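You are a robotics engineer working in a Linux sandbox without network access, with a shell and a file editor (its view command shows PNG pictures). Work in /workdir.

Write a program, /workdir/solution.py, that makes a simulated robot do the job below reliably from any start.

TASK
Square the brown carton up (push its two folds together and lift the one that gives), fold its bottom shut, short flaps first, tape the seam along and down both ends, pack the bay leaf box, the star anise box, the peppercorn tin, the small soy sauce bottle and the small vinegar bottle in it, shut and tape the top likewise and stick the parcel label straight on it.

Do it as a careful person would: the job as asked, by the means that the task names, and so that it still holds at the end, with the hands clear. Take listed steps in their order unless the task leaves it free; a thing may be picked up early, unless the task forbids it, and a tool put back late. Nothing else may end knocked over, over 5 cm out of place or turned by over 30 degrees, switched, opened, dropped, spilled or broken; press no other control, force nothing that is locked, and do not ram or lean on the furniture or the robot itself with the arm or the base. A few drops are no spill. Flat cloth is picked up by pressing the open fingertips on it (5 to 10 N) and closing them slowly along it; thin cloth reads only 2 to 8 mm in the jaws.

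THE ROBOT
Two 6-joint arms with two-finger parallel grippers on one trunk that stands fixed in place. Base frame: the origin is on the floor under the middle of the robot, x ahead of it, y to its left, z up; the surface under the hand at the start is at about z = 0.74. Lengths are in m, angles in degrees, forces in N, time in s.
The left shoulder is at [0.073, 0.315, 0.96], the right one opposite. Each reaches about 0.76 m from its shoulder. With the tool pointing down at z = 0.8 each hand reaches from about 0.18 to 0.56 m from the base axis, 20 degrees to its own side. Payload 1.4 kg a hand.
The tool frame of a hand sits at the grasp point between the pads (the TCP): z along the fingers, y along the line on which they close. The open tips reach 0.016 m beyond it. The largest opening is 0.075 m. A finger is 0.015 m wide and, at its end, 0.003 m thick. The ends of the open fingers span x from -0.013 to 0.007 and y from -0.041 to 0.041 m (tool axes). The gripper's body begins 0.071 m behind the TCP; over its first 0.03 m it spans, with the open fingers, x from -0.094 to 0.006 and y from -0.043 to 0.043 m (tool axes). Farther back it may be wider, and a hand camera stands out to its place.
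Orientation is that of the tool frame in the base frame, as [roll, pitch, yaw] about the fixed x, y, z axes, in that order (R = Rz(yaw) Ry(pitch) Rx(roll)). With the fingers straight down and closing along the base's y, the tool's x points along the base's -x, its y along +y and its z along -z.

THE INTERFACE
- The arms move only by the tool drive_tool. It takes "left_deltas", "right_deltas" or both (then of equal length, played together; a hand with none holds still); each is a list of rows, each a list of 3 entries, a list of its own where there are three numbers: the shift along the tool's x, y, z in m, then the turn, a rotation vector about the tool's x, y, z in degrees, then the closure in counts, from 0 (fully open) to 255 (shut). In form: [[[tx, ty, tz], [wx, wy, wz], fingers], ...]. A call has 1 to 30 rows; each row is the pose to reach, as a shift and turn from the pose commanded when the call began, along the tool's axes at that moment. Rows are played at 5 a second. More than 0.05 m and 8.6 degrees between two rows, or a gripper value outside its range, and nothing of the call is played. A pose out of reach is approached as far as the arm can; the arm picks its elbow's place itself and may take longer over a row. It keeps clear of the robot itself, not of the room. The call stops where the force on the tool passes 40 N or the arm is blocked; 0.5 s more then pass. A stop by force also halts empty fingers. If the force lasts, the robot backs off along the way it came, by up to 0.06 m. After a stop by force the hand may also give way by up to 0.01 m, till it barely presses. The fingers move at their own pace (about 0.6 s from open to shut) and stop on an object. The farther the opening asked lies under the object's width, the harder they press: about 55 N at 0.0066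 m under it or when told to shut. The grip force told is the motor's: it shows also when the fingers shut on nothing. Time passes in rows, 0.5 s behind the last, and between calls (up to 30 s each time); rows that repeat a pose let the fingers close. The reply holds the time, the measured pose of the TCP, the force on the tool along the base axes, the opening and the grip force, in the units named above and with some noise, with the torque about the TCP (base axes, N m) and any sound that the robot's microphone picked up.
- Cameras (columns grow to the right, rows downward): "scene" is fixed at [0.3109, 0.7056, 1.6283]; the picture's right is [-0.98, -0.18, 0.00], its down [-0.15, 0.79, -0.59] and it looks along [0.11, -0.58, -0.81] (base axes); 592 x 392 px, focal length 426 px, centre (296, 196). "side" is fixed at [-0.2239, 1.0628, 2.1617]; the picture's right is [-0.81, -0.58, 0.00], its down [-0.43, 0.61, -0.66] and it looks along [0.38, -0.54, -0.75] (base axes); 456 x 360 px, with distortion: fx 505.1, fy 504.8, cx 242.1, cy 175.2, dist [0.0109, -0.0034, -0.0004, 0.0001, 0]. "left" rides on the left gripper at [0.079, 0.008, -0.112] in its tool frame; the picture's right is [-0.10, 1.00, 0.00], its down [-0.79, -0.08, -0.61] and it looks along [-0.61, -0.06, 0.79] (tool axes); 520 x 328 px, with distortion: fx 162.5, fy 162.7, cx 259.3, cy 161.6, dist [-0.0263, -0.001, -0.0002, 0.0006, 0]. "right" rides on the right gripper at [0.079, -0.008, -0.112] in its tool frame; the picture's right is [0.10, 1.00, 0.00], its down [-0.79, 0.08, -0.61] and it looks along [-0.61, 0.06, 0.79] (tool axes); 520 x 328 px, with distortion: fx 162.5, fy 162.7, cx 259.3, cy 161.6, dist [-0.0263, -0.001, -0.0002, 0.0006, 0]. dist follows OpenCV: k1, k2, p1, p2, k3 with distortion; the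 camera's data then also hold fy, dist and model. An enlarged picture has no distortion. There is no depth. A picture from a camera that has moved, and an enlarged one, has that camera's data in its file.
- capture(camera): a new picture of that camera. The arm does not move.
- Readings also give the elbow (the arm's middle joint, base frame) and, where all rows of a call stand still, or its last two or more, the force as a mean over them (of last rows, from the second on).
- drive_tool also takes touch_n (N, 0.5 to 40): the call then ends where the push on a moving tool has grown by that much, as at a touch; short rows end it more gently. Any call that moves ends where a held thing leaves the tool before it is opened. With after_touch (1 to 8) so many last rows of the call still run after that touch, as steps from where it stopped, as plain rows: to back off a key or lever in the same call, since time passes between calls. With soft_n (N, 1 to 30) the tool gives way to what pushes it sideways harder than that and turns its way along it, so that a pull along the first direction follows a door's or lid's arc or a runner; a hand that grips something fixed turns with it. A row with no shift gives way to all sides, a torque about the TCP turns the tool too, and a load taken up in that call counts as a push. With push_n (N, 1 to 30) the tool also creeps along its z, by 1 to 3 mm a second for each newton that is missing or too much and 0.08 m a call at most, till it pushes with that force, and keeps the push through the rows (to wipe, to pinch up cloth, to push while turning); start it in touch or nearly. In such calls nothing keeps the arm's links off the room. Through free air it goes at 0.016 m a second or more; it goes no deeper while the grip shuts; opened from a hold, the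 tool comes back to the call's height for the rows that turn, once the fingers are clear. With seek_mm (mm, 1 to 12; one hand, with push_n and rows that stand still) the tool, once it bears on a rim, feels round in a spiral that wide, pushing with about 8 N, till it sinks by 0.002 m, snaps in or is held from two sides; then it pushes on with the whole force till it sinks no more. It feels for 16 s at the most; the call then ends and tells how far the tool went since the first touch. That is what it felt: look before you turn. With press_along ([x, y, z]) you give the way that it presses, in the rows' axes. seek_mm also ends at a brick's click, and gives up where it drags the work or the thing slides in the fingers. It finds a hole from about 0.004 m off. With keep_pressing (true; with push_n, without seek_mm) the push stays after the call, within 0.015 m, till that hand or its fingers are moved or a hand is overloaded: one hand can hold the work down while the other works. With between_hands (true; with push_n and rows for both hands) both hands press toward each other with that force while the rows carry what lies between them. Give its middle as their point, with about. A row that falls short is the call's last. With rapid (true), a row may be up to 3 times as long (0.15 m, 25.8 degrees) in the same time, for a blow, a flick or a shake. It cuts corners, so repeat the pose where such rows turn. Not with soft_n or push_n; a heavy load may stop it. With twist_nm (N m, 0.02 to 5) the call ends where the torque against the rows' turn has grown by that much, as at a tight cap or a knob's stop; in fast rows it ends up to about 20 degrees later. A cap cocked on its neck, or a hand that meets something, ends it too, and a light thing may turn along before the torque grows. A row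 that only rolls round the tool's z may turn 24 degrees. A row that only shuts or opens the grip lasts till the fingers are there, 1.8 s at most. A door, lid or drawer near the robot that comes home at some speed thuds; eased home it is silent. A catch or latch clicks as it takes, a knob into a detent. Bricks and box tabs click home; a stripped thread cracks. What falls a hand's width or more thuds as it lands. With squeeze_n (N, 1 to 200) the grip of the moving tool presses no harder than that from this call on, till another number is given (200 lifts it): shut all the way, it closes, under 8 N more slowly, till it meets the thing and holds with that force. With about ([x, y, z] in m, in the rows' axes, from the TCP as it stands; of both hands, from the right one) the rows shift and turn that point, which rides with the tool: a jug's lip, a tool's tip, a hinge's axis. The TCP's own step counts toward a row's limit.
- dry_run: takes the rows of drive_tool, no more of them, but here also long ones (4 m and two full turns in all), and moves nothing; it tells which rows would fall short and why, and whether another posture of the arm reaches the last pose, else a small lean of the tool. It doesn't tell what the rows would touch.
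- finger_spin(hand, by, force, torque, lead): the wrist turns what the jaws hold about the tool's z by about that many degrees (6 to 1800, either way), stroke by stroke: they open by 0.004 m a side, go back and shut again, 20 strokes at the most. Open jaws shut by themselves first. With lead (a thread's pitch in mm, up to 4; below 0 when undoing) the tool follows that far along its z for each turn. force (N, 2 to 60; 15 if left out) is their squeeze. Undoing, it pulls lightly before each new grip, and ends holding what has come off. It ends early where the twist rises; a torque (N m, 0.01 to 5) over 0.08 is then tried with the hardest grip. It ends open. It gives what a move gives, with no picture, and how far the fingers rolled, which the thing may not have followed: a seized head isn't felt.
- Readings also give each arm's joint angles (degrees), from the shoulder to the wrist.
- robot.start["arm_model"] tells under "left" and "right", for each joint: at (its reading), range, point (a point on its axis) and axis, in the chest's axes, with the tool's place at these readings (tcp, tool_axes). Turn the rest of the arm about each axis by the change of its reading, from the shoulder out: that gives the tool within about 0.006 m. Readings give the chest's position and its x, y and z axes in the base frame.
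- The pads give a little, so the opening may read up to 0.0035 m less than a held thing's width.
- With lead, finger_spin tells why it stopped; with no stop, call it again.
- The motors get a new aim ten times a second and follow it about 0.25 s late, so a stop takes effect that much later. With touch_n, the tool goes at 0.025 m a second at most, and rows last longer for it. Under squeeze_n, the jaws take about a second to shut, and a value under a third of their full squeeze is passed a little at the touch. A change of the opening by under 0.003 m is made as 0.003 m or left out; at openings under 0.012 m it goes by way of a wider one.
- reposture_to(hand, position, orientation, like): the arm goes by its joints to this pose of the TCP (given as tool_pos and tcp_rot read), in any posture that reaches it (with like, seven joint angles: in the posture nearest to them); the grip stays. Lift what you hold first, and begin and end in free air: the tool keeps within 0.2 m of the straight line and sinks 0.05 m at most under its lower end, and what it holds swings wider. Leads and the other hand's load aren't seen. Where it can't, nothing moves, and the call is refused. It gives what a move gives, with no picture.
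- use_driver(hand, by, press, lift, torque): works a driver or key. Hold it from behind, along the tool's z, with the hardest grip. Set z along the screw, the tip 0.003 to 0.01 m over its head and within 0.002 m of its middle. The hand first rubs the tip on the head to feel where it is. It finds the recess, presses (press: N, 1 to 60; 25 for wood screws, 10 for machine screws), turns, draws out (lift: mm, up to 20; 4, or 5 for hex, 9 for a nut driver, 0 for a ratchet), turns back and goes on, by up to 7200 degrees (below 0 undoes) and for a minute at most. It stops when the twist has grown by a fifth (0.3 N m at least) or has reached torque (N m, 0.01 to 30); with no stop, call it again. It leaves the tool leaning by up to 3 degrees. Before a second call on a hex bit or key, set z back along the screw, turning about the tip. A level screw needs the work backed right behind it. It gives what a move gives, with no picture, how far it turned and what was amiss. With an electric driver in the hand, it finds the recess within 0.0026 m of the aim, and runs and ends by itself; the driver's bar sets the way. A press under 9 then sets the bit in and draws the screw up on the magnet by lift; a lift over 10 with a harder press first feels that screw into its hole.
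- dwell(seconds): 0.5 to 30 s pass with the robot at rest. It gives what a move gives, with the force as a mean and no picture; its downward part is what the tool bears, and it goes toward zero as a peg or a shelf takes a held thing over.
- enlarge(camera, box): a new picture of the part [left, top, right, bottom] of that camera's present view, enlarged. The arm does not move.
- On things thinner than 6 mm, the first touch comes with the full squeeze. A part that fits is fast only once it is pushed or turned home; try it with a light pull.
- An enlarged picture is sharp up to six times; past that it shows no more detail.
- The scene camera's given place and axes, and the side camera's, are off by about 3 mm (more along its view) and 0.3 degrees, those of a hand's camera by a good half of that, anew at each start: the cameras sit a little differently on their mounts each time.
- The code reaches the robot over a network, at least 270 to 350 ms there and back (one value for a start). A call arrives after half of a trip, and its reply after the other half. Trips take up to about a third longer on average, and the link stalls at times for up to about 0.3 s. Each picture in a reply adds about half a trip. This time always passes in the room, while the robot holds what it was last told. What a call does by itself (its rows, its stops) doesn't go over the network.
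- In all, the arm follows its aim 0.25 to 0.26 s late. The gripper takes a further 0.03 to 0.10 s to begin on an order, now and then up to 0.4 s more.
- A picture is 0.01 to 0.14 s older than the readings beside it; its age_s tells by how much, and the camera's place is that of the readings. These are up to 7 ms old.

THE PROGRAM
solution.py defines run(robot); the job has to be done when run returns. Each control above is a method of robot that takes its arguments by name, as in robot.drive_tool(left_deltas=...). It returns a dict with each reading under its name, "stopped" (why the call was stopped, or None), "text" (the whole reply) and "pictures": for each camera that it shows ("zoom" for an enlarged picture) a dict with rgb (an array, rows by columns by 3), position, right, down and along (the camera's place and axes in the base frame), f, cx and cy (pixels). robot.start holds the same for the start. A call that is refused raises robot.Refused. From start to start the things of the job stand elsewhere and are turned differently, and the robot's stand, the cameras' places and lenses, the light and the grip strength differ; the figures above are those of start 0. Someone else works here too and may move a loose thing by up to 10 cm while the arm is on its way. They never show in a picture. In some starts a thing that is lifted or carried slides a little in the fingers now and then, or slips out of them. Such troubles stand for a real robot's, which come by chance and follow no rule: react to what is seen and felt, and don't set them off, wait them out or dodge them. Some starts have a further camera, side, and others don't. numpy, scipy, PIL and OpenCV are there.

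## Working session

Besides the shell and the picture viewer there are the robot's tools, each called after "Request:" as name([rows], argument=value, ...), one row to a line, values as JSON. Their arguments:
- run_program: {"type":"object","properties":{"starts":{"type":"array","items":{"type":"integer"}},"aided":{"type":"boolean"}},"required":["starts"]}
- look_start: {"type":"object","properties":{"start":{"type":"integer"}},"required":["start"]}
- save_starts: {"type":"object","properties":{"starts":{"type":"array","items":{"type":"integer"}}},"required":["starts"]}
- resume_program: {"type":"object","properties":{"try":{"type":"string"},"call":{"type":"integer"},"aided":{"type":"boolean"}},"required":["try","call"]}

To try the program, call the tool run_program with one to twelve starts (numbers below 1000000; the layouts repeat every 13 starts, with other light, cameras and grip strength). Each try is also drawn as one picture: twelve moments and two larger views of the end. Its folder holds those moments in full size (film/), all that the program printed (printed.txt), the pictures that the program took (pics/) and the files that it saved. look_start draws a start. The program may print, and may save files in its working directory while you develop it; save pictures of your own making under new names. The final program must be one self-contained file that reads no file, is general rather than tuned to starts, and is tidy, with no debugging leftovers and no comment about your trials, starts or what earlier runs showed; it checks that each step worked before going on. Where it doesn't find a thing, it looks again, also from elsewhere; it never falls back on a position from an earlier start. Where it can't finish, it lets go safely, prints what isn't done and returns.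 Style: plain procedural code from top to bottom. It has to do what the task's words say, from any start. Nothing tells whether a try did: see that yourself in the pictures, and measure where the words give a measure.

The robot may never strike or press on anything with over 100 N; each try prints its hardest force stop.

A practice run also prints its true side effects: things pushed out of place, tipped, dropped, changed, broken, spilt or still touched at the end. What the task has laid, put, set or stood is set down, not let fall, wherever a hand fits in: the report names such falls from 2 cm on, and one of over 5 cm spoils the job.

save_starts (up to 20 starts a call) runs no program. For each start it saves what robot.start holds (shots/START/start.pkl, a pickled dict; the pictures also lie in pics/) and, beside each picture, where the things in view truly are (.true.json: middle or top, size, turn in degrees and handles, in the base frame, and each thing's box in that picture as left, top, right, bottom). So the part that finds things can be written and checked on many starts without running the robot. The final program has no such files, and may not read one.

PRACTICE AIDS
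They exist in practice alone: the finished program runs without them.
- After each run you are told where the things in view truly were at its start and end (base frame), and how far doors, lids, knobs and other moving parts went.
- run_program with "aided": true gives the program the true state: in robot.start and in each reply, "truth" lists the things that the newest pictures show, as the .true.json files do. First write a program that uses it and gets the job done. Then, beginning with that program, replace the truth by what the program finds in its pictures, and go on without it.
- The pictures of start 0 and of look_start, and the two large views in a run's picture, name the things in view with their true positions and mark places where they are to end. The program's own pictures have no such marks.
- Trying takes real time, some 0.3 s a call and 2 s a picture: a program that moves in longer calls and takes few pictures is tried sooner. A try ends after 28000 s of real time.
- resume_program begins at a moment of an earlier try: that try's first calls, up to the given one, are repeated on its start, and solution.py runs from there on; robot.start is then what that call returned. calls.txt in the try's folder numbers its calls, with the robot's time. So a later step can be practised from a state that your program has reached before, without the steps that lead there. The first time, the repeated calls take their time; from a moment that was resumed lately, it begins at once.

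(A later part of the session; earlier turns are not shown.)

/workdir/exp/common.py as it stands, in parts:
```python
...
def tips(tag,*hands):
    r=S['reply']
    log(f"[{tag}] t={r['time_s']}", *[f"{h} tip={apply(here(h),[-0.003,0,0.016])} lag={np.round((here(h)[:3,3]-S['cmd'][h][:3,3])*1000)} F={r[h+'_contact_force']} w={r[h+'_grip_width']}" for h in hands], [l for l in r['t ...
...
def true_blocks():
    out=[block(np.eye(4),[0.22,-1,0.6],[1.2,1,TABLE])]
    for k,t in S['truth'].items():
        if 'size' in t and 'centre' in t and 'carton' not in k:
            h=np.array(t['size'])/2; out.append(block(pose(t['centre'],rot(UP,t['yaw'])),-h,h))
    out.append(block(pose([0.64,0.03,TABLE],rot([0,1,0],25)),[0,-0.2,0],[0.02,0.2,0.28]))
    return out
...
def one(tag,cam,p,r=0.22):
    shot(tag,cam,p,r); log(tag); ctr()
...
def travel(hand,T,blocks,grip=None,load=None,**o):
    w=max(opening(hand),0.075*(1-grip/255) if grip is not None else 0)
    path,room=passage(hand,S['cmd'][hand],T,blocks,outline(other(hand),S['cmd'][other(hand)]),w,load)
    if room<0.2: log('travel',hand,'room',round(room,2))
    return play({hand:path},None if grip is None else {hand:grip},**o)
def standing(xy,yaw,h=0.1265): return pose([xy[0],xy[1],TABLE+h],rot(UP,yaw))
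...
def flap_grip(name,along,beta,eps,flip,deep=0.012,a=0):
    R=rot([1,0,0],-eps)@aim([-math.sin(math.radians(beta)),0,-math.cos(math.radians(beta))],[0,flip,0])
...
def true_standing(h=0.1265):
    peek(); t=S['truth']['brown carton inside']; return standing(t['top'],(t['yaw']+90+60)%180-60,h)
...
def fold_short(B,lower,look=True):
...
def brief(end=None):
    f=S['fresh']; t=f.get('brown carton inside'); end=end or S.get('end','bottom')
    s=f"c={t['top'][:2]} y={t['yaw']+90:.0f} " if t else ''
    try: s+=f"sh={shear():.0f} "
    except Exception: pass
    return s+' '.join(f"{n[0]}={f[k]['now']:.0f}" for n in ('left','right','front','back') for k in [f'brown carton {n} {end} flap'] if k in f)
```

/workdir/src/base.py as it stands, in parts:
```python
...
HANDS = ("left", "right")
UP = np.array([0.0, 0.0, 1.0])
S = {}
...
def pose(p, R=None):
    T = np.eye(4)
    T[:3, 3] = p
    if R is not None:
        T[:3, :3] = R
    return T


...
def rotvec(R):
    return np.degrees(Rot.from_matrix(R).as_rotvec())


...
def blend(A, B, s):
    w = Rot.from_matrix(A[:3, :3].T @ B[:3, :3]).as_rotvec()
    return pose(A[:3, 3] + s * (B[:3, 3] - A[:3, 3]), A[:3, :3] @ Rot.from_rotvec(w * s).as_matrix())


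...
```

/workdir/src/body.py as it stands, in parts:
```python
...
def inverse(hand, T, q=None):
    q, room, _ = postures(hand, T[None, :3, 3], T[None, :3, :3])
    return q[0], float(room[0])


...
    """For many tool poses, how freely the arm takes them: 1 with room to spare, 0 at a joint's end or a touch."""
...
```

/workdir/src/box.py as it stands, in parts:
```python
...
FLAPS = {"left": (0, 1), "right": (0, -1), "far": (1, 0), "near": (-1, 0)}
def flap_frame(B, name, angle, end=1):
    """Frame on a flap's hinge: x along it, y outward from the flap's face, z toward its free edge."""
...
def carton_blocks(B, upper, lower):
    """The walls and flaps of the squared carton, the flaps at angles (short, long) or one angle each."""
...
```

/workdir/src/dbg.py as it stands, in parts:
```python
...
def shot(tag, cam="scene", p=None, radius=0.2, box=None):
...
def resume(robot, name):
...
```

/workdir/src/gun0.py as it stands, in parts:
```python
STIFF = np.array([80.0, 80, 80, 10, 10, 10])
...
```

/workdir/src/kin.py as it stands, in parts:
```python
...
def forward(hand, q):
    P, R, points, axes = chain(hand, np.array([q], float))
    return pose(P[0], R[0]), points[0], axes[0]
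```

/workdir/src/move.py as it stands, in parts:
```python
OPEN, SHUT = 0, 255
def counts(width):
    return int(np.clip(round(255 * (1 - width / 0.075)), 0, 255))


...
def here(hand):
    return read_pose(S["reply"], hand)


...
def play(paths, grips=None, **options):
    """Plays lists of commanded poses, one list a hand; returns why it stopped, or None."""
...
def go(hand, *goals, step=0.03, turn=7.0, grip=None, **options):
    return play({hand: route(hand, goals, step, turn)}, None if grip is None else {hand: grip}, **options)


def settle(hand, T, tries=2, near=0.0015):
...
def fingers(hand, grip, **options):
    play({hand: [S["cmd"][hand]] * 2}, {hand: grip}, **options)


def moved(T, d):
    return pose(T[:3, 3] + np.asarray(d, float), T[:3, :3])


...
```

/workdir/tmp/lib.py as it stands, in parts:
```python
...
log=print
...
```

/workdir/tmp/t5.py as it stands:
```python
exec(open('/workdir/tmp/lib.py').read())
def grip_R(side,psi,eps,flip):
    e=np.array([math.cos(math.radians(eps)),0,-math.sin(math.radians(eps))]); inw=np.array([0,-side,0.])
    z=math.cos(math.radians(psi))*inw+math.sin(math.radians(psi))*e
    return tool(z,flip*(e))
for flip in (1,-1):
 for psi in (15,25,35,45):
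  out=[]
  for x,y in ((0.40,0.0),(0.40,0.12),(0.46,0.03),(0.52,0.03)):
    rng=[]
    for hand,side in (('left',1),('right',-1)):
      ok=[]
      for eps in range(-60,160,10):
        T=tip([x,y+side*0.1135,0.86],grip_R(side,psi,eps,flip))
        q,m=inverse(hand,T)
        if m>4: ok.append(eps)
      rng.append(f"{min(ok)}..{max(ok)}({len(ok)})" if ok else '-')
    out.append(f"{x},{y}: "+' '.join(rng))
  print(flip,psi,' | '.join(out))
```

```bash
cd /workdir && cat src/body.py src/box.py src/gun0.py
```

```text
TIP = np.array([-0.003, 0.0, 0.016])
WRIST = np.array([-0.044, 0.0, -0.1663])
UPPER, FORE, KNEE, NECK = 0.264, 0.245, 0.06, 0.0741


def postures(hand, P, R):
    """Joint angles, distances from the joints' ends and the places of the joints, for many tool poses at once."""
    arm = S["arm"][hand]
    side = 1 if hand == "left" else -1
    foot, level = arm["point"][0], arm["point"][1][2]
    W = P + R @ WRIST
    h = np.arctan2(W[:, 1] - foot[1], W[:, 0] - foot[0])
    out = np.column_stack([np.cos(h), np.sin(h), 0 * h])
    across = np.column_stack([-np.sin(h), np.cos(h), 0 * h])
    along = R[:, :, 2]
    yaw = np.arcsin(np.clip((along * across).sum(1), -1, 1))
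    pitch = np.arctan2(-along[:, 2], (along * out).sum(1))
    neck = out * np.cos(pitch)[:, None] - UP * np.sin(pitch)[:, None]
    top = np.cross(neck, across)
    roll = np.arctan2((R[:, :, 1] * top).sum(1), -(R[:, :, 0] * top).sum(1))
    shoulder = np.array([foot[0], foot[1], level]) + 0.02 * out
    joint4 = W - NECK * neck
    r, z = ((joint4 - shoulder) * out).sum(1), joint4[:, 2] - level
    span, fore = np.hypot(r, z), math.hypot(FORE, KNEE)
    bend = np.arccos(np.clip((span ** 2 - UPPER ** 2 - fore ** 2) / (2 * UPPER * fore), -1, 1))
    lean = np.arctan2(r, z) - np.arctan2(fore * np.sin(bend), UPPER + fore * np.cos(bend))
    third = bend + math.atan2(KNEE, FORE)
    q = np.degrees(np.column_stack([-side * h, lean, third, pitch - lean - third + math.pi / 2, math.pi / 2 + side * yaw, -side * roll]))
    room = np.minimum(np.minimum(q - arm["low"], arm["high"] - q).min(1), q[:, 2] - 30)
    elbow = shoulder + UPPER * (out * np.sin(lean)[:, None] + UP * np.cos(lean)[:, None])
    knee = elbow + KNEE * (out * np.sin(lean + third - math.pi / 2)[:, None] + UP * np.cos(lean + third - math.pi / 2)[:, None])
    return q, room, dict(shoulder=shoulder, elbow=elbow, knee=knee, joint4=joint4, wrist=W, top=top, across=across)


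def inverse(hand, T, q=None):
    q, room, _ = postures(hand, T[None, :3, 3], T[None, :3, :3])
    return q[0], float(room[0])


def beads(a, b, radius, radius_b=None, n=None):
    n = n or max(2, math.ceil(np.linalg.norm(np.subtract(b, a)) / max(radius, 0.012)) + 1)
    return np.column_stack([np.linspace(a, b, n), np.linspace(radius, radius_b or radius, n)])


def hand_balls(opening):
    """Balls (x, y, z, radius) that fill the gripper and its camera, in the tool frame."""
    parts = []
    for side in (-1, 1):
        y = side * opening / 2
        parts.append(beads([0.003, y + side * 0.002, 0.014], [-0.005, y + side * 0.013, -0.062], 0.002, 0.012, 7))
        parts.append(beads([-0.009, y + side * 0.002, 0.014], [-0.076, y + side * 0.013, -0.062], 0.002, 0.012, 8))
        parts.append(beads([-0.016, y + side * 0.007, -0.02], [-0.04, y + side * 0.013, -0.062], 0.007, 0.012, 3))
    for x in (-0.008, -0.044, -0.080):
        parts.append(beads([x, -0.031, -0.086], [x, 0.031, -0.086], 0.016, n=4))
    parts.append(beads([-0.044, 0, -0.115], [-0.044, 0, -0.17], 0.033))
    parts.append(beads([0.0, 0, -0.125], [0.06, 0, -0.12], 0.008, n=5))
    parts.append([[0.085, 0, -0.119, 0.021]])
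    return np.vstack(parts)


def arm_balls(at):
    """Balls that fill the arm's links, for the joint places of many postures."""
    middles = [at["wrist"] + 0.045 * at["top"], at["wrist"] + 0.065 * at["top"], at["joint4"] + 0.012 * at["across"], at["joint4"] - 0.012 * at["across"],
               (at["joint4"] + at["wrist"]) / 2 + 0.02 * at["top"], at["elbow"]]
    radii = [0.036, 0.036, 0.04, 0.04, 0.033, 0.055]
    for s in np.linspace(0.15, 1, 6):
        middles.append(at["joint4"] + s * (at["knee"] - at["joint4"]))
        radii.append(0.037)
    return np.stack(middles, 1), np.array(radii)


def block(T, low, high):
    """A box between two corners of frame T, as (the inverse of its middle's pose, half sizes)."""
    low, high = np.asarray(low, float), np.asarray(high, float)
    return inv(T @ pose((low + high) / 2)), np.abs(high - low) / 2


def gaps(middles, blocks):
    """Distances from points to the nearest block."""
    flat = middles.reshape(-1, 3).astype(np.float32)
    least = np.full(len(flat), 1.0, np.float32)
    for back, half in blocks:
        d = np.abs(flat @ back[:3, :3].T.astype(np.float32) + back[:3, 3].astype(np.float32)) - half.astype(np.float32)
        inside = np.minimum(np.maximum(np.maximum(d[:, 0], d[:, 1]), d[:, 2]), 0)
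        d = np.maximum(d, 0)
        least = np.minimum(least, np.sqrt(np.einsum("ij,ij->i", d, d)) + inside)
    return least.reshape(middles.shape[:-1])


def outline(hand, T):
    """A few big balls round a hand and its forearm, for the other hand to keep off."""
    own = np.array([[-0.006, 0, -0.002, 0.018], [-0.02, 0, -0.035, 0.032], [-0.044, 0, -0.08, 0.06], [-0.044, 0, -0.14, 0.038], [0.03, 0, -0.122, 0.02], [0.085, 0, -0.119, 0.022]])
    middles, radii = arm_balls(postures(hand, T[None, :3, 3], T[None, :3, :3])[2])
    return np.vstack([np.column_stack([apply(T, own[:, :3]), own[:, 3]]), np.column_stack([middles[0], radii])])


SHELF = block(np.eye(4), [-0.15, -0.45, 0.86], [0.15, 0.45, 0.9])
POLE = block(np.eye(4), [-0.06, -0.05, 0.9], [0.06, 0.05, 1.8])


def ease(hand, P, R, blocks, balls=None, opening=0.0, load=None, spare=0.02, touch=0.022):
    """For many tool poses, how freely the arm takes them: 1 with room to spare, 0 at a joint's end or a touch."""
    q, room, at = postures(hand, P, R)
    score = np.minimum(np.minimum(room / 14, 0.55 + room / 90), 1)
    fit = np.flatnonzero(score > -0.5)
    if len(fit):
        own = hand_balls(opening)
        reach = np.hypot(own[:, 0] - TIP[0], own[:, 2] - TIP[2])
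        slack = np.clip(touch - 0.25 * reach, 0, 1)
        if load is not None:
            own, slack = np.vstack([own, load[:, :4]]), np.r_[slack, load[:, 4]]
        links, radii = arm_balls({k: v[fit] for k, v in at.items()})
        middles = np.concatenate([P[fit, None] + own[:, :3] @ R[fit].transpose(0, 2, 1), links], 1)
        radii, slack = np.r_[own[:, 3], radii], np.r_[slack, 0 * radii]
        clear = (gaps(middles, list(blocks) + [SHELF, POLE]) - radii + slack).min(1)
        for ball in balls if balls is not None else []:
            clear = np.minimum(clear, (np.linalg.norm(middles - ball[:3], axis=2) - radii).min(1) - ball[3] - 0.005)
        score[fit] = np.minimum(score[fit], clear / spare)
    return score


def attitudes(ahead):
    """Tool axes spread evenly over what a wrist can do when its arm points along a heading."""
    ways = [(0, 0)] + [(h, tilt) for tilt in range(12, 97, 12) for h in np.linspace(-180, 180, round(30 * math.sin(math.radians(tilt))), endpoint=False)
                       if tilt * -math.cos(math.radians(h)) < 25]
    return np.array([rot(UP, ahead + h) @ rot([0, 1, 0], -tilt) @ rot(UP, -h) @ np.diag([-1.0, 1, -1]) @ rot(UP, roll) for h, tilt in ways for roll in range(-120, 121, 15)])


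def plan(hand, stops, wish=None, stiff=1.0, opening=0.0, point=TIP):
    """Tool poses that take the fingertips through stops (place, blocks, balls) with the most room and little turning."""
    R = attitudes(heading(hand, np.mean([stop[0] for stop in stops], 0)))
    flat = R.reshape(len(R), 9).astype(np.float32)
    turn = np.degrees(np.arccos(np.clip((flat @ flat.T - 1) / 2, -1, 1)))
    step = stiff * ((turn / 60) ** 2 + turn / 150) + 50 * (turn > 32)
    total, came, scores = None, [], []
    for i, (place, blocks, balls) in enumerate(stops):
        score = ease(hand, place - R @ point, R, blocks, balls, opening)
        cost = 4 * (1 - score) ** 2 + 20 * (score < 0) + (wish(i, R) if wish else 0)
        if total is not None:
            through = total[:, None] + step
            came.append(through.argmin(0))
            cost = cost + through.min(0)
        total = cost
        scores.append(score)
    picks = [int(total.argmin())]
    for back in came[::-1]:
        picks.insert(0, int(back[picks[0]]))
    return [pose(stop[0] - R[k] @ point, R[k]) for stop, k in zip(stops, picks)], min(score[k] for score, k in zip(scores, picks))


def passage(hand, A, B, blocks, balls=None, opening=0.0, load=None):
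    """Tool poses from A to B along a curve of joint angles that keeps clear of everything, and the least room on the way."""
    qa, qb = inverse(hand, A)[0], inverse(hand, B)[0]

    def curves(bends, n):
        s = np.linspace(0, 1, n)[None, :, None]
        return qa + s * (qb - qa) + sum(np.sin((k + 1) * math.pi * s) * bends[:, None, k] for k in range(3))

    def judge(bends, n=22):
        q = curves(bends, n)
        P, R, _, _ = chain(hand, q.reshape(-1, 6))
        score = ease(hand, P, R, blocks, balls, opening, load, 0.04, 0.0).reshape(len(bends), n)
        P = P.reshape(len(bends), n, 3)
        want = np.minimum(1, np.minimum(*[np.maximum(score[:, [i]], 0) + np.linalg.norm(P - P[:, [i]], axis=2) / 0.07 for i in (0, -1)]))
        lack = np.maximum(want - score, 0)
        steps = np.linalg.norm(np.diff(P, axis=1), axis=2) + np.linalg.norm(np.diff(q, axis=1), axis=2) / 500
        return 3 * (lack ** 2).sum(1) + 3 * lack.max(1) + n * (steps ** 2).sum(1), lack.max(1), score[:, 1:-1].min(1)

    dice = np.random.default_rng(0)
    best = np.zeros((3, 6))
    spread = np.outer([1, 0.4, 0.15], [14, 18, 22, 25, 20, 20])
    cost, lack, room = (v[0] for v in judge(best[None]))
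    for turn in range(9):
        if lack < 0.05 * (turn + 1):
            break
        bends = best + spread * dice.normal(size=(48, 3, 6)) * dice.uniform(0.2, 1.3, (48, 1, 1))
        costs, lacks, rooms = judge(bends)
        k = costs.argmin()
        if costs[k] < cost:
            best, cost, lack, room = bends[k], costs[k], lacks[k], rooms[k]
        spread = spread * 0.75
    P, R, _, _ = chain(hand, curves(best[None], 200)[0])
    way = np.r_[0, np.cumsum(np.maximum(np.linalg.norm(np.diff(P, axis=0), axis=1) / 0.035, Rot.from_matrix(R[1:] @ R[:-1].transpose(0, 2, 1)).magnitude() / 0.125))]
    n = math.ceil(way[-1]) + 2
    s = np.linspace(0, 1, n + 1)[1:-1]
    picks = np.searchsorted(way, way[-1] * (s - 0.06 * np.sin(2 * math.pi * s)))
    return [pose(P[k], R[k]) for k in picks] + [B], float(room)


TABLE = 0.74
HALF = np.array([0.075, 0.11, 0.0505])
CARD, FLAP, SHORT_FLAP = 0.0035, 0.076, 0.0735
FLAPS = {"left": (0, 1), "right": (0, -1), "far": (1, 0), "near": (-1, 0)}


def flap_frame(B, name, angle, end=1):
    """Frame on a flap's hinge: x along it, y outward from the flap's face, z toward its free edge."""
    a, b = FLAPS[name]
    out = np.array([a, b, 0.0])
    up = end * UP
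    c, s = math.cos(math.radians(angle)), math.sin(math.radians(angle))
    z, y = c * up - s * out, c * out + s * up
    return B @ pose(out * HALF + up * (HALF[2] - (CARD if b else 0)), np.column_stack([np.cross(y, z), y, z]))


def carton_blocks(B, upper, lower):
    """The walls and flaps of the squared carton, the flaps at angles (short, long) or one angle each."""
    blocks = []
    for name, (a, b) in FLAPS.items():
        wide = HALF[0] if b else HALF[1]
        blocks.append(block(flap_frame(B, name, 0), [-wide, 0, -2 * HALF[2] + (2 * CARD if b else 0)], [wide, CARD, 0]))
        for end, angles in ((1, upper), (-1, lower)):
            angle = angles[name] if isinstance(angles, dict) else angles[0 if b else 1]
            blocks.append(block(flap_frame(B, name, angle, end), [-wide + 0.003, 0, 0], [wide - 0.003, CARD, SHORT_FLAP if b else FLAP]))
    return blocks


def on_flap(B, name, angle, along=0.0, radius=0.055, off=0.003):
    return apply(flap_frame(B, name, angle), [along, CARD + off, radius])


STIFF = np.array([80.0, 80, 80, 10, 10, 10])
GRASP = pose([-0.062, -0.017, -0.003], leaning(0, 42))
ROLLER = np.array([0.1415, -0.0505, 0])
def gun_frame(t):
    return pose(t['centre'], rot(UP, t['yaw']))
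def gun_at(roller, head, alpha):
    R = rot(UP, head) @ rot([0,1,0], alpha) @ rot([1,0,0], 90)
    return pose(np.asarray(roller) - R @ ROLLER, R)
def loaded(hand, T, forces):
    q, m = inverse(hand, T, joints(hand))
    F, p, a = forward(hand, q)
    tau = sum(np.cross(a, np.asarray(at) - p) @ np.asarray(f, float) for at, f in forces)
    qc = q - np.degrees(tau / STIFF)
    arm = S['arm'][hand]
    m = min(m, (qc - arm['low']).min(), (arm['high'] - qc).min())
    if m < 1: log('!! margin', m, q, qc)
    return forward(hand, qc)[0]
def gun_cmd(G, push=(0,0,0)):
    return loaded('right', G @ GRASP, [(apply(G,[0.02,0,-0.003]), [0,0,-4.0]), (apply(G,ROLLER), -np.asarray(push,float))])
def gun_now():
    return here('right') @ inv(GRASP)
def gstate(tag):
    G = gun_now(); r=S['reply']
    log(f"[{tag}] t={r['time_s']} stop={r['stopped']} roller={apply(G,ROLLER)} nose={G[:3,0]} n={G[:3,2]} F={r['right_contact_force']} w={r['right_grip_width']}", [l for l in r['text'].split('\n') if not l.startswith(('left','right_','right joints','chest','time'))])
def resume_cmd(hand, T):
    S['cmd'][hand] = T
```

```bash
cd /workdir && cat exp/common.py exp/f5.py mk.sh last.sh
```

```text
TABLE=0.74
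def tool(z, xdir):
    z=unit(z); x=unit(np.asarray(xdir,float)-z*np.dot(xdir,z))
    return np.column_stack([x,np.cross(z,x),z])
def tip(p,R,off=(-0.003,0,0.016)):
    return pose(np.asarray(p,float)-R@np.array(off),R)
def pushc(hand,T,f=(0,0,0)):
    return loaded(hand,T,[(T[:3,3],-np.asarray(f,float))])
def tips(tag,*hands):
    r=S['reply']
    log(f"[{tag}] t={r['time_s']}", *[f"{h} tip={apply(here(h),[-0.003,0,0.016])} lag={np.round((here(h)[:3,3]-S['cmd'][h][:3,3])*1000)} F={r[h+'_contact_force']} w={r[h+'_grip_width']}" for h in hands], [l for l in r['text'].split('\n') if not l.startswith(('left','right','chest','time'))] or '')
def ctr():
    out=[]
    for n,t in S['fresh'].items():
        if n=='brown carton': out.insert(0,f"c={t['centre']} yaw={t['yaw']} tilt={t['tilt']} z={t['foot_top_z']}")
        elif 'now' in t: out.append(''.join(w[0] for w in n.split()[2:]).replace('f','F',1 if 'front' in n else 0)+f"={t['now']:.0f}")
        elif 'carton' in n and 'inside' not in n: out.append(str(t))
    log('   truth', ' '.join(out))
def flat_frame():
    t=S['truth']['brown carton']
    return pose([t['centre'][0],t['centre'][1],TABLE],rot(UP,t['yaw']+90))
def true_blocks():
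    out=[block(np.eye(4),[0.22,-1,0.6],[1.2,1,TABLE])]
    for k,t in S['truth'].items():
        if 'size' in t and 'centre' in t and 'carton' not in k:
            h=np.array(t['size'])/2; out.append(block(pose(t['centre'],rot(UP,t['yaw'])),-h,h))
    out.append(block(pose([0.64,0.03,TABLE],rot([0,1,0],25)),[0,-0.2,0],[0.02,0.2,0.28]))
    return out
def pinchR(s,psi,eps,roll=0,Rc=np.eye(3)):
    e=np.array([math.cos(math.radians(eps)),0,-math.sin(math.radians(eps))])
    z=math.cos(math.radians(psi))*np.array([0,-s,0])+math.sin(math.radians(psi))*e
    return Rc@tool(z,e)@rot(UP,roll)
SIDES=(('left',1),('right',-1))
def both(goals,step=0.025,turn=7,**o):
    rs={h:route(h,g,step,turn) for h,g in goals.items()}
    return play(rs,**o)
def two(tag,p,r=0.22):
    shot(tag,'scene',p,r); a=dict(S['fresh']); shot(tag,'side',p,r*1.1); S['fresh']={**a,**S['fresh']}; log(tag); ctr()
def one(tag,cam,p,r=0.22):
    shot(tag,cam,p,r); log(tag); ctr()
def tipz(h): return apply(here(h),[-0.003,0,0.016])[2]-TABLE
def peek(cam='scene'):
    note_truth(S['robot'].capture(camera=cam))
def shear():
    f=S['fresh']
    for n in ('left','right'):
        if f'brown carton {n} wall' in f: return f[f'brown carton {n} wall']['now']
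    return 180-f['brown carton back wall']['now']
def square_up(hold=120,goal=0.45):
    robot=S['robot']; U=-0.02
    C=flat_frame(); Rc=C[:3,:3]; S['C']=C
    RL=Rc@tool([0.3,-0.9,-1],[-1,0,0]); RR=Rc@tool([0.3,0.65,-1],[-1,0,0])
    def L(v,w): return tip(apply(C,[U,v,w]),RL)
    def R(v,w): return tip(apply(C,[U,v,w]),RR)
    play({'left':route('left',[L(0.13,0.15),L(0.13,0.03)],0.025),'right':route('right',[R(-0.25,0.15),R(-0.27,0.03)],0.025)},{'left':SHUT,'right':SHUT})
    play({'left':route('left',[L(0.13,-0.006)],0.008),'right':route('right',[R(-0.275,-0.006)],0.008)}); tips('down','left','right')
    zl,zr=tipz('left'),tipz('right'); d=C[:3,1]; h=0.008
    play({'left':route('left',[L(0.125,zl+0.002),L(0.104,zl)],0.005),'right':route('right',[R(-0.275,zr+h+0.003),R(-0.266,zr+h+0.003)],0.005)})
    for k in range(3):
        go('right',moved(S['cmd']['right'],0.006*d+UP*(zr+h-tipz('right'))))
    log('h',tipz('right')-zr); tips('touch','left','right')
    sh=np.array([max(0,goal-C[0,3]),0,0])
    if sh[0]>0.005:
        play({h:route(h,[moved(S['cmd'][h],sh)],0.005) for h in HANDS})
        go('right',moved(S['cmd']['right'],UP*(zr+h-tipz('right')))); log('h',tipz('right')-zr)
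    TL,TR=here('left'),here('right')
    play({'left':route('left',[pushc('left',TL,-6*d-2*UP)],0.005),'right':route('right',[pushc('right',TR,7*d)],0.005)})
    for f in (13,18,24):
        play({'right':route('right',[pushc('right',moved(TR,0.035*UP+0.002*d),f*d-0.05*f*UP)],0.008),'left':route('left',[pushc('left',TL,-0.85*f*d-2*UP)],0.008)})
        peek(); th=shear(); log('f',f,th)
        if th>5: break
    def arc(a): return pose(TR[:3,3]+0.15*(1-math.cos(math.radians(a)))*d+(0.15*math.sin(math.radians(a))-0.005-0.012*min(a,90)/90)*UP,rot(Rc[:,0],min(a,70)*0.3)@TR[:3,:3])
    A=np.arange(17.5,124,2.5)
    path=[pushc('right',arc(a),max(3,8-a*0.05)*(d*math.cos(math.radians(min(a,40)*0.6))-UP*math.sin(math.radians(min(a,40)*0.6)))) for a in A]
    lpath=[pushc('left',tip(apply(TL,[-0.003,0,0.016]),rot(Rc[:,0],-np.clip(a-60,0,12))@TL[:3,:3]),-4*d-3*UP) for a in A]
    play({'right':path,'left':lpath}); tips('over','left','right'); peek(); ctr()
    for k in range(0,hold,30): robot.dwell(seconds=30)
    play({'right':[arc(a) for a in np.arange(115,35,-5)]}); peek(); ctr()
def other(h): return 'left' if h=='right' else 'right'
def opening(h): return 0.075*(1-S['grip'][h]/255)
def travel(hand,T,blocks,grip=None,load=None,**o):
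    w=max(opening(hand),0.075*(1-grip/255) if grip is not None else 0)
    path,room=passage(hand,S['cmd'][hand],T,blocks,outline(other(hand),S['cmd'][other(hand)]),w,load)
    if room<0.2: log('travel',hand,'room',round(room,2))
    return play({hand:path},None if grip is None else {hand:grip},**o)
def standing(xy,yaw,h=0.1265): return pose([xy[0],xy[1],TABLE+h],rot(UP,yaw))
def tipnow(h): return apply(here(h),TIP)
def along_plan(A,poses,a):
    k=int(np.clip(np.searchsorted(A,a)-1,0,len(A)-2))
    return blend(poses[k],poses[k+1],(a-A[k])/(A[k+1]-A[k]))
LIFT={'left':0.009,'right':0.002}
def press(B,jobs,off,Rs,look=True):
    """jobs: hand -> (flap, angle, along, radius, force in flap frame, hold); off: hand -> extra shift in the flap frame"""
    goals={}; want={}
    for h,(name,a,al,rad,f,hold) in jobs.items():
        Fr=flap_frame(B,name,a)[:3,:3]
        want[h]=on_flap(B,name,a,al,rad)+LIFT[h]*UP
        goals[h]=[moved(pushc(h,tip(want[h],Rs[h]),Fr@np.array(f,float)),Fr@off[h])]
    both(goals,step=0.008)
    s=''
    for h,(name,a,al,rad,f,hold) in jobs.items():
        e=flap_frame(B,name,a)[:3,:3].T@(tipnow(h)-want[h])
        s+=f" {h[0]}{a} o={np.round(off[h]*1000)} e={np.round(e*1000)}"
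        off[h]=np.clip(off[h]-e*([0.4,0,0.7] if hold else [0.4,0.8,0.5]),[-0.01,-0.035,-0.02],[0.01,0.02,0.02])
    if look: peek(); s+=' '+brief()
    log(s.replace('.','').replace('  ',' ') if 0 else ' '.join(s.replace('. ',' ').replace('.]',']').split()))
def lying(C): return C@pose([0,0,0.0785],rot([0,1,0],-90))
def flap_grip(name,along,beta,eps,flip,deep=0.012,a=0):
    R=rot([1,0,0],-eps)@aim([-math.sin(math.radians(beta)),0,-math.cos(math.radians(beta))],[0,flip,0])
    return flap_frame(np.eye(4),name,a)@pose([along,CARD/2,FLAP-deep],R)
def stand_path(c0,yaw0,c1,yaw1,n=30,lift=0.012,h0=0.0785,h1=0.1265):
    out=[]
    for i in range(n+1):
        s=i/n; a=90*s; sy=s*s*(3-2*s)
        h=h1*math.sin(math.radians(a))+h0*math.cos(math.radians(a))+lift*min(1,4*s)
        xy=np.array(c0[:2])+(np.array(c1[:2])-c0[:2])*s
        out.append(pose([*xy,TABLE+h],rot(UP,yaw0+(yaw1-yaw0)*sy)@rot([0,1,0],a-90)))
    return out
def true_standing(h=0.1265):
    peek(); t=S['truth']['brown carton inside']; return standing(t['top'],(t['yaw']+90+60)%180-60,h)
def fold_plan(B,lower,names,A,extra=(),rad=0.058):
    room=true_blocks(); paths={}
    for h,s in SIDES:
        name=names[h]; short=name in HANDS; o=other(h); out=flap_frame(B,name,0)[:3,1]
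        wall=block(standing(B[:2,3],0,B[2,3]-TABLE),[-0.3,-s*0.1,0.2],[0.3,s*0.0,0.5])
        stops=[(on_flap(B,name,max(a,0),0,rad,0.003+(0.035 if a<0 else 0))+LIFT[h]*UP,room+carton_blocks(B,(max(a,0),0) if short else (90,max(a,0)),lower)+[wall],outline(o,paths[o][i]) if o in paths else None) for i,a in enumerate(A)]
        paths[h],sc=plan(h,stops,lambda i,R:3*np.maximum(R[:,:,2]@out+0.35,0)**2,2.0); log(h,name,'score',round(sc,2),inverse(h,paths[h][0])[0].round(),inverse(h,paths[h][-1])[0].round(),paths[h][0][:3,2].round(2),paths[h][-1][:3,2].round(2))
    return paths
def fold_short(B,lower,look=True):
    A=[-12,0,20,45,70,90,110,125,140]; names={h:h for h in HANDS}
    P=fold_plan(B,lower,names,A); bl=true_blocks()+carton_blocks(B,(0,0),lower)
    for h in ('right','left'): travel(h,P[h][0],bl,grip=SHUT)
    o={h:np.zeros(3) for h in HANDS}
    for a in (0,10,20,30,42,54,66,78,92,106,120,134,138):
        f=np.interp(a,[0,10,40,75,100,140],[0,4.5,5.5,5.5,4.5,3.5])
        press(B,{h:(h,a,0,0.058,(0,-f,0),0) for h in HANDS},o,{h:along_plan(A,P[h],a)[:3,:3] for h in HANDS},look)
    robot=S['robot']; robot.dwell(seconds=5)
    both({h:P[h][:2:-1]+[moved(P[h][3],[0,0,0.04])] for h in HANDS},step=0.015)
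def fold_long(B,lower,look=True):
    A=[-12,0,20,45,70,90]; names=dict(left='far',right='near')
    P=fold_plan(B,lower,names,A); bl=true_blocks()+carton_blocks(B,(88,0),lower)
    R=lambda h,a: along_plan(A,P[h],a)[:3,:3]
    Rs=lambda l,r: dict(left=R('left',l),right=R('right',r))
    travel('right',tip(on_flap(B,'near',0,0,0.03,0.04),R('right',0)),bl); travel('left',P['left'][0],bl)
    o={h:np.zeros(3) for h in HANDS}; Z=(0,0,0); cs=lambda a: math.cos(math.radians(a))
    press(B,dict(left=('far',0,0,0.058,Z,0),right=('near',0,0,0.025,Z,0)),o,Rs(0,0),look)
    for a in (10,20,30,42,54,66,78,90): press(B,dict(left=('far',a,0,0.058,(0,-6,0),0),right=('near',0,0,0.025,(0,-5*cs(a),0),1)),o,Rs(a,0),look)
    o={h:np.zeros(3) for h in HANDS}
    go('right',tip(on_flap(B,'near',0,0,0.03,0.02),R('right',0)),tip(on_flap(B,'near',0,0,0.06,0.02),R('right',0)),step=0.015)
    press(B,dict(left=('far',90,0,0.058,(0,-11,0),1),right=('near',0,0,0.058,Z,0)),o,Rs(90,0),look)
    for a in (10,20,30,42,54,66,78,90,92): press(B,dict(left=('far',90,0,0.058,(0,-11,4*cs(a)),1),right=('near',a,0,0.058,(0,-6,0),0)),o,Rs(90,a),look)
    S['robot'].dwell(seconds=5)
    play({h:[tip(on_flap(B,n,a,0,0.06,0.01)+LIFT[h]*UP,R(h,90)) for a in range(88,20,-6)] for h,n in names.items()})
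def brief(end=None):
    f=S['fresh']; t=f.get('brown carton inside'); end=end or S.get('end','bottom')
    s=f"c={t['top'][:2]} y={t['yaw']+90:.0f} " if t else ''
    try: s+=f"sh={shear():.0f} "
    except Exception: pass
    return s+' '.join(f"{n[0]}={f[k]['now']:.0f}" for n in ('left','right','front','back') for k in [f'brown carton {n} {end} flap'] if k in f)

def moved0(T): return moved(T,[0.009,0,0])
def run(robot):
    resume(robot,'032_start13'); peek()
    C=flat_frame(); c=apply(C,[0,0,0.0785]); B=lying(C)
    bl=true_blocks()+carton_blocks(B,(0,0),(0,0))
    G=lambda e: flap_grip('far',0.02,-45,e,1)
    go('left',moved(S['cmd']['left'],[0,0.02,0.03]))
    go('right',moved(S['cmd']['right'],[0,-0.04,0.03])); travel('right',pose([0.33,-0.3,0.98],leaning(0,10)),bl)
    travel('left',B@pose([0,0,0.05])@moved0(G(28)),bl,grip=counts(0.06))
    go('left',B@moved0(G(28)),step=0.008)
    fingers('left',SHUT,squeeze_n=20); tips('shut','left')
    path=stand_path(B[:2,3],S['truth']['brown carton']['yaw']+90,(0.41,-0.01),27,24)
    es=np.interp(range(25),[0,8,24],[28,10,0])
    play({'left':[moved(path[i]@G(es[i]),0.009*UP) for i in range(1,25)]})
    go('left',moved(S['cmd']['left'],-0.014*UP),step=0.004)
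    fingers('left',counts(0.03)); go('left',moved(S['cmd']['left'],0.06*UP)); one('free','scene',c+[0,0,0.05])
    B=true_standing(); fold_short(B,(0,0)); one('short','scene',c+[0,0,0.05])
    B=true_standing(); fold_long(B,(0,0)); two('long',c+[0,0,0.05])
#!/bin/bash
cd /workdir; cat src/base.py src/kin.py src/move.py src/dbg.py src/body.py src/box.py src/gun0.py exp/common.py "$@" > solution.py; python3 -m py_compile solution.py
#!/bin/bash
d=$(ls -d /workdir/runs/* | sort -V | tail -1); echo $d; cat $d/log.txt; rm -f /workdir/tmp/m?.jpg; cp $d/m*.jpg /workdir/tmp/ 2>/dev/null; tail -n 5 $d/printed.txt | cut -c1-300; date +%T
```

View /workdir/start0/pics/000_scene.png

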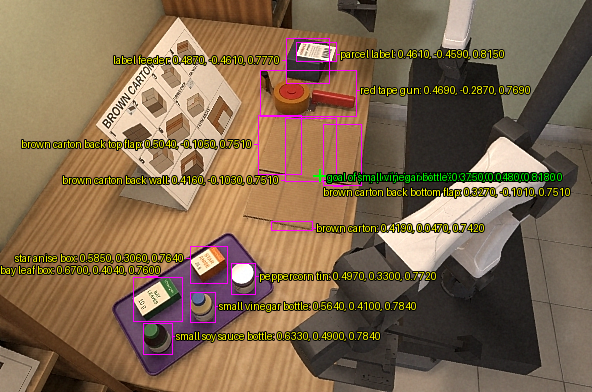

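```bash
cd /workdir && ls shots/0 shots/0/pics runs | head -90 && cat shots/0/pics/*scene.true.json | python3 -c "
import json,sys
d=json.load(sys.stdin)
for t in (d if isinstance(d,list) else d.get('things',d)): print(t)
" | cut -c1-330
```

```text
runs:
002_start0
003_start0
004_start0
005_start0
006_start0
007_start0
008_start0
009_start0
010_start0
011_start0
012_start0
013_start0
014_start0
015_start0
016_start0
017_start0
018_start0
019_start0
020_start0
021_start0
022_start0
023_start0
024_start0
025_start0
026_start0
027_start0
028_start0
029_start0
030_start13
030_start26
031_start0
032_start13
033_start13
034_start13
035_start13
036_start13
037_start13
038_start13
039_start13
040_start13

shots/0:
pics
start.pkl

shots/0/pics:
000_left.json
000_left.png
000_left.true.json
000_right.json
000_right.png
000_right.true.json
000_scene.json
000_scene.png
000_scene.true.json
000_side.json
000_side.png
000_side.true.json
{'name': 'brown carton', 'centre': [0.419, 0.047, 0.742], 'size': [0.22, 0.101, 0.004], 'yaw': -91.0, 'tilt': 0, 'foot_top_z': [0.74, 0.743], 'box': [271, 221, 312, 230]}
{'name': 'bay leaf box', 'centre': [0.67, 0.404, 0.76], 'size': [0.048, 0.085, 0.032], 'yaw': 139.0, 'tilt': 0, 'foot_top_z': [0.744, 0.776], 'box': [133, 277, 182, 321]}
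{'name': 'brown carton inside', 'top': [0.375, 0.048, 0.818], 'size': [0.208, 0.138], 'yaw': -91.0}
{'name': 'star anise box', 'centre': [0.585, 0.306, 0.764], 'size': [0.045, 0.065, 0.04], 'yaw': 139.0, 'tilt': 0, 'foot_top_z': [0.744, 0.784], 'box': [190, 246, 227, 283]}
{'name': 'peppercorn tin', 'centre': [0.497, 0.33, 0.772], 'size': [0.05, 0.05, 0.056], 'yaw': 139.0, 'tilt': 0, 'foot_top_z': [0.744, 0.8], 'box': [231, 263, 255, 294]}
{'name': 'small soy sauce bottle', 'centre': [0.633, 0.49, 0.784], 'size': [0.044, 0.044, 0.081], 'yaw': 139.0, 'tilt': 0, 'foot_top_z': [0.744, 0.825], 'box': [143, 323, 172, 354]}
{'name': 'small vinegar bottle', 'centre': [0.564, 0.41, 0.784], 'size': [0.044, 0.044, 0.081], 'yaw': 139.0, 'tilt': 0, 'foot_top_z': [0.744, 0.825], 'box': [190, 292, 215, 322]}
{'name': 'parcel label', 'centre': [0.461, -0.459, 0.815], 'size': [0.076, 0.114, 0.0], 'yaw': -94.0, 'tilt': 0, 'foot_top_z': [0.814, 0.816], 'box': [296, 42, 336, 61]}
{'name': 'label feeder', 'centre': [0.487, -0.461, 0.777], 'size': [0.12, 0.118, 0.075], 'yaw': -94.0, 'tilt': 0, 'foot_top_z': [0.74, 0.815], 'box': [286, 38, 329, 83]}
{'name': 'red tape gun', 'centre': [0.469, -0.287, 0.769], 'size': [0.307, 0.125, 0.058], 'yaw': -4.0, 'tilt': 0, 'foot_top_z': [0.74, 0.798], 'handles': [[0.375, -0.298, 0.769]], 'box': [260, 70, 356, 116]}
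{'name': 'brown carton right bottom flap', 'centre': [0.33, -0.136, 0.744], 'handles': [[0.301, -0.111, 0.744]], 'moves': 'turns', 'axis': [0.03, 1.0, -0.03], 'pivot': [0.368, -0.137, 0.744], 'now': -0.0, 'shut_open': [90.0, 0.0]}
{'name': 'brown carton back bottom flap', 'centre': [0.327, -0.101, 0.751], 'handles': [[0.296, -0.135, 0.751]], 'moves': 'turns', 'axis': [-0.03, -1.0, 0.0], 'pivot': [0.365, -0.102, 0.751], 'now': 0.0, 'shut_open': [90.0, 0.0], 'box': [323, 124, 361, 185]}
{'name': 'brown carton back wall', 'centre': [0.416, -0.103, 0.751], 'moves': 'turns', 'axis': [-1.0, 0.03, 0.0], 'pivot': [0.413, -0.213, 0.749], 'now': 178.0, 'shut_open': [90.0, 0.0], 'box': [285, 118, 336, 181]}
{'name': 'brown carton back top flap', 'centre': [0.504, -0.105, 0.751], 'handles': [[0.534, -0.106, 0.751]], 'moves': 'turns', 'axis': [0.03, 1.0, 0.0], 'pivot': [0.466, -0.104, 0.751], 'now': 0.0, 'shut_open': [90.0, 0.0], 'box': [258, 115, 301, 174]}
```

```bash
cd /workdir && cat exp/t5.py && tail -5 runs/033_start13/calls.txt && cat tmp/lib.py | head -60 && sed -n 1,30p tmp/lay.py && python3 - <<'E'
import pickle
s=pickle.load(open('shots/0/start.pkl','rb'))
print(s['arm_model']['left']['range'],s['arm_model']['right']['range'])
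E
```

```text
def run(robot):
    resume(robot,'032_start13'); peek()
    C=flat_frame(); c=apply(C,[0,0,0.0785]); B=lying(C)
    bl=true_blocks()+carton_blocks(B,(0,0),(0,0))
    G=lambda e: roof_grip(e,45,-1,-0.04)
    pre=B@pose([0,0,-0.05])@G(32)
    go('left',moved(S['cmd']['left'],[0,0.02,0.03]))
    travel('left',pose([0.3,0.4,0.98],leaning(0,10)),bl)
    travel('right',pre,bl,grip=counts(0.055))
    one('before','scene',c)
    go('right',B@G(32),step=0.008); one('at','scene',c)
    fingers('right',SHUT,squeeze_n=20); tips('shut','right'); one('shut','scene',c)
    path=stand_path(B[:2,3],S['truth']['brown carton']['yaw']+90,(0.42,0.02),0,24)
    es=np.interp(range(25),[0,8,24],[32,10,0])
    for k in range(0,24,6):
        play({'right':[path[i]@G(es[i]) for i in range(k+1,k+7)]}); tips(f'k{k}','right'); one(f'k{k}','scene',c+[0,0,0.05])
    go('right',moved(S['cmd']['right'],-0.014*UP),step=0.004); one('down','scene',c+[0,0,0.05])
    fingers('right',counts(0.03)); go('right',moved(S['cmd']['right'],0.05*UP)); one('free','scene',c+[0,0,0.05])
41 194.4 s drive_tool
42 194.8 s enlarge
43 196.8 s drive_tool
44 198.0 s drive_tool
45 198.3 s enlarge
import pickle,sys
exec(open('/workdir/src/base.py').read())
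exec(open('/workdir/src/kin.py').read())
st=pickle.load(open('/workdir/shots/0/start.pkl','rb'))
load_arms(st)
import json,glob
def loadpic(path):
    c=json.load(open(path.replace('.png','.json')))
    c={k:(np.array(v) if isinstance(v,list) else v) for k,v in c.items()}
    c['rgb']=cv2.imread(path)[...,::-1].copy()
    return c
def ray_(c,u,v):
    return c['along']+c['right']*(u-c['cx'])/c['f']+c['down']*(v-c['cy'])/c['f']
def onz(c,u,v,z):
    d=ray_(c,u,v); return c['position']+d*(z-c['position'][2])/d[2]
def proj_(c,P):
    d=np.asarray(P,float)-c['position']; z=d@c['along']
    x,y=d@c['right']/z,d@c['down']/z
    if 'dist' in c:
        k1,k2,p1,p2,k3=c['dist']; r2=x*x+y*y; s=1+k1*r2+k2*r2*r2
        x,y=x*s+2*p1*x*y+p2*(r2+2*x*x),y*s+p1*(r2+2*y*y)+2*p2*x*y
    return np.stack([c['cx']+c['f']*x,c['cy']+c.get('fy',c['f'])*y],-1)
def ortho_(c,T,xr,yr,res):
    xs=np.arange(xr[0],xr[1],res); ys=np.arange(yr[1],yr[0],-res)
    X,Y=np.meshgrid(xs,ys); P=apply(T,np.stack([X,Y,0*X],-1))
    uv=proj_(c,P).astype(np.float32)
    return cv2.remap(c['rgb'],uv[...,0],uv[...,1],cv2.INTER_CUBIC)
def grid(im,xr,yr,res,step=0.02):
    im=np.ascontiguousarray(im)
    for x in np.arange(math.ceil(xr[0]/step)*step,xr[1],step):
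        u=int(round((x-xr[0])/res)); im[::4,min(u,im.shape[1]-1)]=(0,255,255); cv2.putText(im,f'{x*1000:.0f}',(u+1,10),0,0.35,(255,255,255),1)
    for y in np.arange(math.ceil(yr[0]/step)*step,yr[1],step):
        v=int(round((yr[1]-y)/res)); im[min(v,im.shape[0]-1),::4]=(0,255,255); cv2.putText(im,f'{y*1000:.0f}',(1,v-1),0,0.35,(255,255,255),1)
    return im
log=print
exec(open('/workdir/src/move.py').read()); exec(open("/workdir/src/body.py").read()); exec(open("/workdir/src/box.py").read()); exec(open('/workdir/src/gun0.py').read()); exec(open('/workdir/exp/common.py').read())
exec(open('/workdir/tmp/lib.py').read())
def layout(n):
    D={}
    for f in glob.glob(f'/workdir/shots/{n}/pics/*.true.json'):
        for t in json.load(open(f))['things']: D[t['name']]=t
    if 'brown carton' not in D:
        t=D['brown carton inside']; D['brown carton']=dict(centre=list(np.round(np.array(t['top'])+rot(UP,t['yaw']+90)@[0.044,0,-0.076],3)),yaw=t['yaw'])
    return D
if __name__=='__main__':
  ims=[]
  for n in range(13):
    D=layout(n); s=pickle.load(open(f'/workdir/shots/{n}/start.pkl','rb'))
    im=np.full((330,480,3),255,np.uint8)
    def px(p): return (int(240-p[1]*350),int(320-p[0]*350))
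    def rect(c,size,yaw,col):
        P=[np.array(c[:2])+(rot(UP,yaw)@np.array([a*size[0]/2,b*size[1]/2,0]))[:2] for a,b in((1,1),(1,-1),(-1,-1),(-1,1))]
        cv2.polylines(im,[np.array([px(p) for p in P])],True,col,1)
    for k,t in D.items():
        if 'size' in t and 'centre' in t and 'carton' not in k: rect(t['centre'],t['size'],t['yaw'],(200,0,0))
    t=D['brown carton']; R=rot(UP,t['yaw']+90); rect(t['centre'],[0.22,0.253],t['yaw'],(0,100,200)); rect(np.array(t['centre'])-0.075*R[:,1],[0.37,0.253],t['yaw'],(0,160,250))
    for y in (0.3,-0.3): cv2.circle(im,px((0.06,y)),4,(0,0,0),-1); cv2.circle(im,px((0.06,y)),int(0.47*350),(200,200,200),1)
    cv2.putText(im,f"{n} z0={t['centre'][2]} chest={s['chest position']}",(4,14),0,0.4,(0,0,0),1)
    ims.append(im)
    print(n,t['centre'],t['yaw']+90,'gun',[(t['centre'][:2],t['yaw']) for k,t in D.items() if 'gun' in k],'tray' ,D.get('goods tray',{}).get('centre'),D.get('bay leaf box',{}).get('yaw'),list(s['pictures']),np.round(s['pictures']['scene']['position'],2))
  ims+=[np.zeros_like(im)]*3
  cv2.imwrite('/workdir/tmp/a.png',np.vstack([np.hstack(ims[i:i+4]) for i in range(0,16,4)]))
[[-148.0, 173.0], [-88.0, 118.0], [0.0, 0.0], [2.0, 175.0], [-88.0, 88.0], [2.0, 178.0], [-118.0, 118.0]] [[-148.0, 173.0], [-88.0, 118.0], [0.0, 0.0], [2.0, 175.0], [-88.0, 88.0], [2.0, 178.0], [-118.0, 118.0]]
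```

```bash
cd /workdir && cat > exp/f6.py <<'E'

def run(robot):
    resume(robot,'033_start13')
    B=true_standing(); c=B[:3,3]; log(brief()); y0=heading2(B)
    bl=true_blocks()+carton_blocks(B,(0,0),(0,0))
    G=lambda a: flap_grip('right',0.03,15,0,-1,0.02,a)
    travel('right',moved(B@G(0),0.045*UP),bl,grip=counts(0.045))
    go('right',B@G(0),step=0.01); settle('right',B@G(0)); one('at','scene',c+[0,0,0.05])
    fingers('right',SHUT,squeeze_n=25); tips('shut','right')
    B1=standing((0.41,0.0),27)
    for k in range(1,5):
        path=[]
        for s in np.linspace((k-1)/4,k/4,5)[1:]:
            Bs=blend(B,B1,s); a=55*s; T=Bs@G(a)
            path.append(moved(wrench('right',T,-3*UP,flap_frame(Bs,'right',a)[:3,0]*0.25*min(1,3*s)),[0,0,0.002]))
        play({'right':path}); tips(f'a{a}','right'); log(np.round(rotvec(here('right')[:3,:3]@T[:3,:3].T)),inverse('right',T)[0].round()); shot(f'{a}','scene',c+[0,0,0.05],0.22); log(brief())
    fingers('right',counts(0.03)); go('right',S['cmd']['right']@pose([0,0,-0.05])); shot('free','scene',c+[0,0,0.05],0.22); log(brief())
    B=true_standing(); fold_short(B,(0,0)); one('short','scene',c+[0,0,0.05])
E
cat >> exp/common.py <<'E'
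def heading2(B): return math.degrees(math.atan2(B[1,0],B[0,0]))
def wrench(hand,T,f=(0,0,0),m=(0,0,0)):
    q=inverse(hand,T)[0]; F,p,a=forward(hand,q)
    tau=np.cross(a,T[:3,3]-p)@np.asarray(f,float)+a@np.asarray(m,float)
    return forward(hand,q+np.degrees(tau/STIFF))[0]
E
cat > tmp/q.py <<'E'
exec(open('/workdir/tmp/lay.py').read().split("if __name__")[0])
B=standing((0.421,0.021),2); B1=standing((0.41,0),27)
print(flap_frame(B,'right',0)[:3,:3], flap_frame(B,'right',10)[:3,2])
for s in np.linspace(0,1,5):
    Bs=blend(B,B1,s); T=Bs@flap_grip('right',0.03,15,0,-1,0.02,55*s)
    print(inverse('right',T), T[:3,3], T[:3,2])
E
python3 tmp/q.py; ./mk.sh exp/f6.py
```

```text
[[-0.9994  0.0349  0.    ]
 [-0.0349 -0.9994  0.    ]
 [ 0.      0.      1.    ]] [-0.0061  0.1735  0.9848]
(array([31.9226, 23.4592, 77.7062, 65.7604, 97.418 , 29.0714]), 22.239578119536404) [ 0.3949 -0.0917  0.9695] [ 0.2587  0.009  -0.9659]
(array([ 37.123 ,  32.451 ,  65.3779,  75.1361, 109.0276,  25.8737]), 12.863919483876941) [ 0.4027 -0.0859  0.9683] [ 0.2891 -0.1901 -0.9382]
(array([ 42.1924,  39.8947,  57.4942,  81.147 , 121.0112,  23.5959]), 6.852987185863583) [ 0.4079 -0.08    0.964 ] [ 0.3622 -0.367  -0.8568]
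(array([ 46.8459,  44.9726,  55.7966,  82.9898, 133.2988,  21.915 ]), 5.010196866564954) [ 0.4111 -0.0749  0.9568] [ 0.4677 -0.5039 -0.7262]
(array([ 50.8146,  47.8207,  60.1129,  80.5566, 145.9324,  20.4873]), 7.443439608115298) [ 0.4128 -0.0717  0.9471] [ 0.5898 -0.5875 -0.554 ]
```

```bash
cd /workdir && cat > tmp/q.py <<'E'
exec(open('/workdir/tmp/lay.py').read().split("if __name__")[0])
import itertools
B=standing((0.421,0.021),2); B1=standing((0.41,0),27)
res=[]
for h,name,al,be,fl in itertools.product(HANDS,HANDS,(-0.03,0,0.03),(-45,-30,-15,0,15,30,45),(-1,1)):
    sc=[];rm=[]
    for s in np.linspace(0,1,4):
        Bs=blend(B,B1,s); a=50*s; T=Bs@flap_grip(name,al,be,0,fl,0.02,a)
        up={n:0 for n in FLAPS}; up[name]=a
        bl=carton_blocks(Bs,up,(0,0)); k=list(FLAPS).index(name); del bl[3*k+1]
        sc.append(ease(h,T[None,:3,3],T[None,:3,:3],bl,None,0.004)[0]); rm.append(inverse(h,T)[1])
    res.append((min(sc),h,name,al,be,fl,np.round(sc,2),np.round(rm)))
for r in sorted(res,key=lambda r:-r[0])[:10]: print(r[1:])
E
python3 tmp/q.py
```

```text
('right', 'right', 0.03, 15, -1, array([0.8 , 0.68, 0.54, 0.67]), array([22., 12.,  8., 11.]))
('right', 'right', 0, 30, -1, array([1.  , 0.92, 0.93, 0.53]), array([41., 33., 34., 34.]))
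('left', 'right', 0, 45, -1, array([0.84, 0.97, 0.25, 0.19]), array([26., 47., 49., 38.]))
('right', 'right', 0, 45, -1, array([1.  , 0.97, 0.25, 0.19]), array([62., 56., 46., 37.]))
('right', 'left', 0, -45, 1, array([0.65, 0.97, 0.25, 0.19]), array([ 9., 55., 67., 55.]))
('right', 'right', 0, 15, -1, array([0.77, 0.51, 0.11, 0.2 ]), array([19.,  7.,  1.,  6.]))
('right', 'right', -0.03, 30, -1, array([ 0.98,  0.9 ,  0.5 , -0.08]), array([39., 31., 31., 35.]))
('left', 'right', 0.03, 15, 1, array([-0.23,  0.16, -0.26, -0.27]), array([-3.,  4., 13., 22.]))
('left', 'right', 0.03, 30, -1, array([ 0.22,  0.97,  0.15, -0.35]), array([ 3., 38., 48., 38.]))
('right', 'right', 0.03, 30, -1, array([ 1.  ,  0.94,  0.15, -0.35]), array([41., 35., 35., 34.]))
```

```bash
cd /workdir && sed -i "s/flap_grip('right',0.03,15,0,-1,0.02,a)/flap_grip('right',0.0,30,0,-1,0.02,a)/; s/a=55\*s/a=50*s/" exp/f6.py && ./mk.sh exp/f6.py
```

```text
(no output)
```

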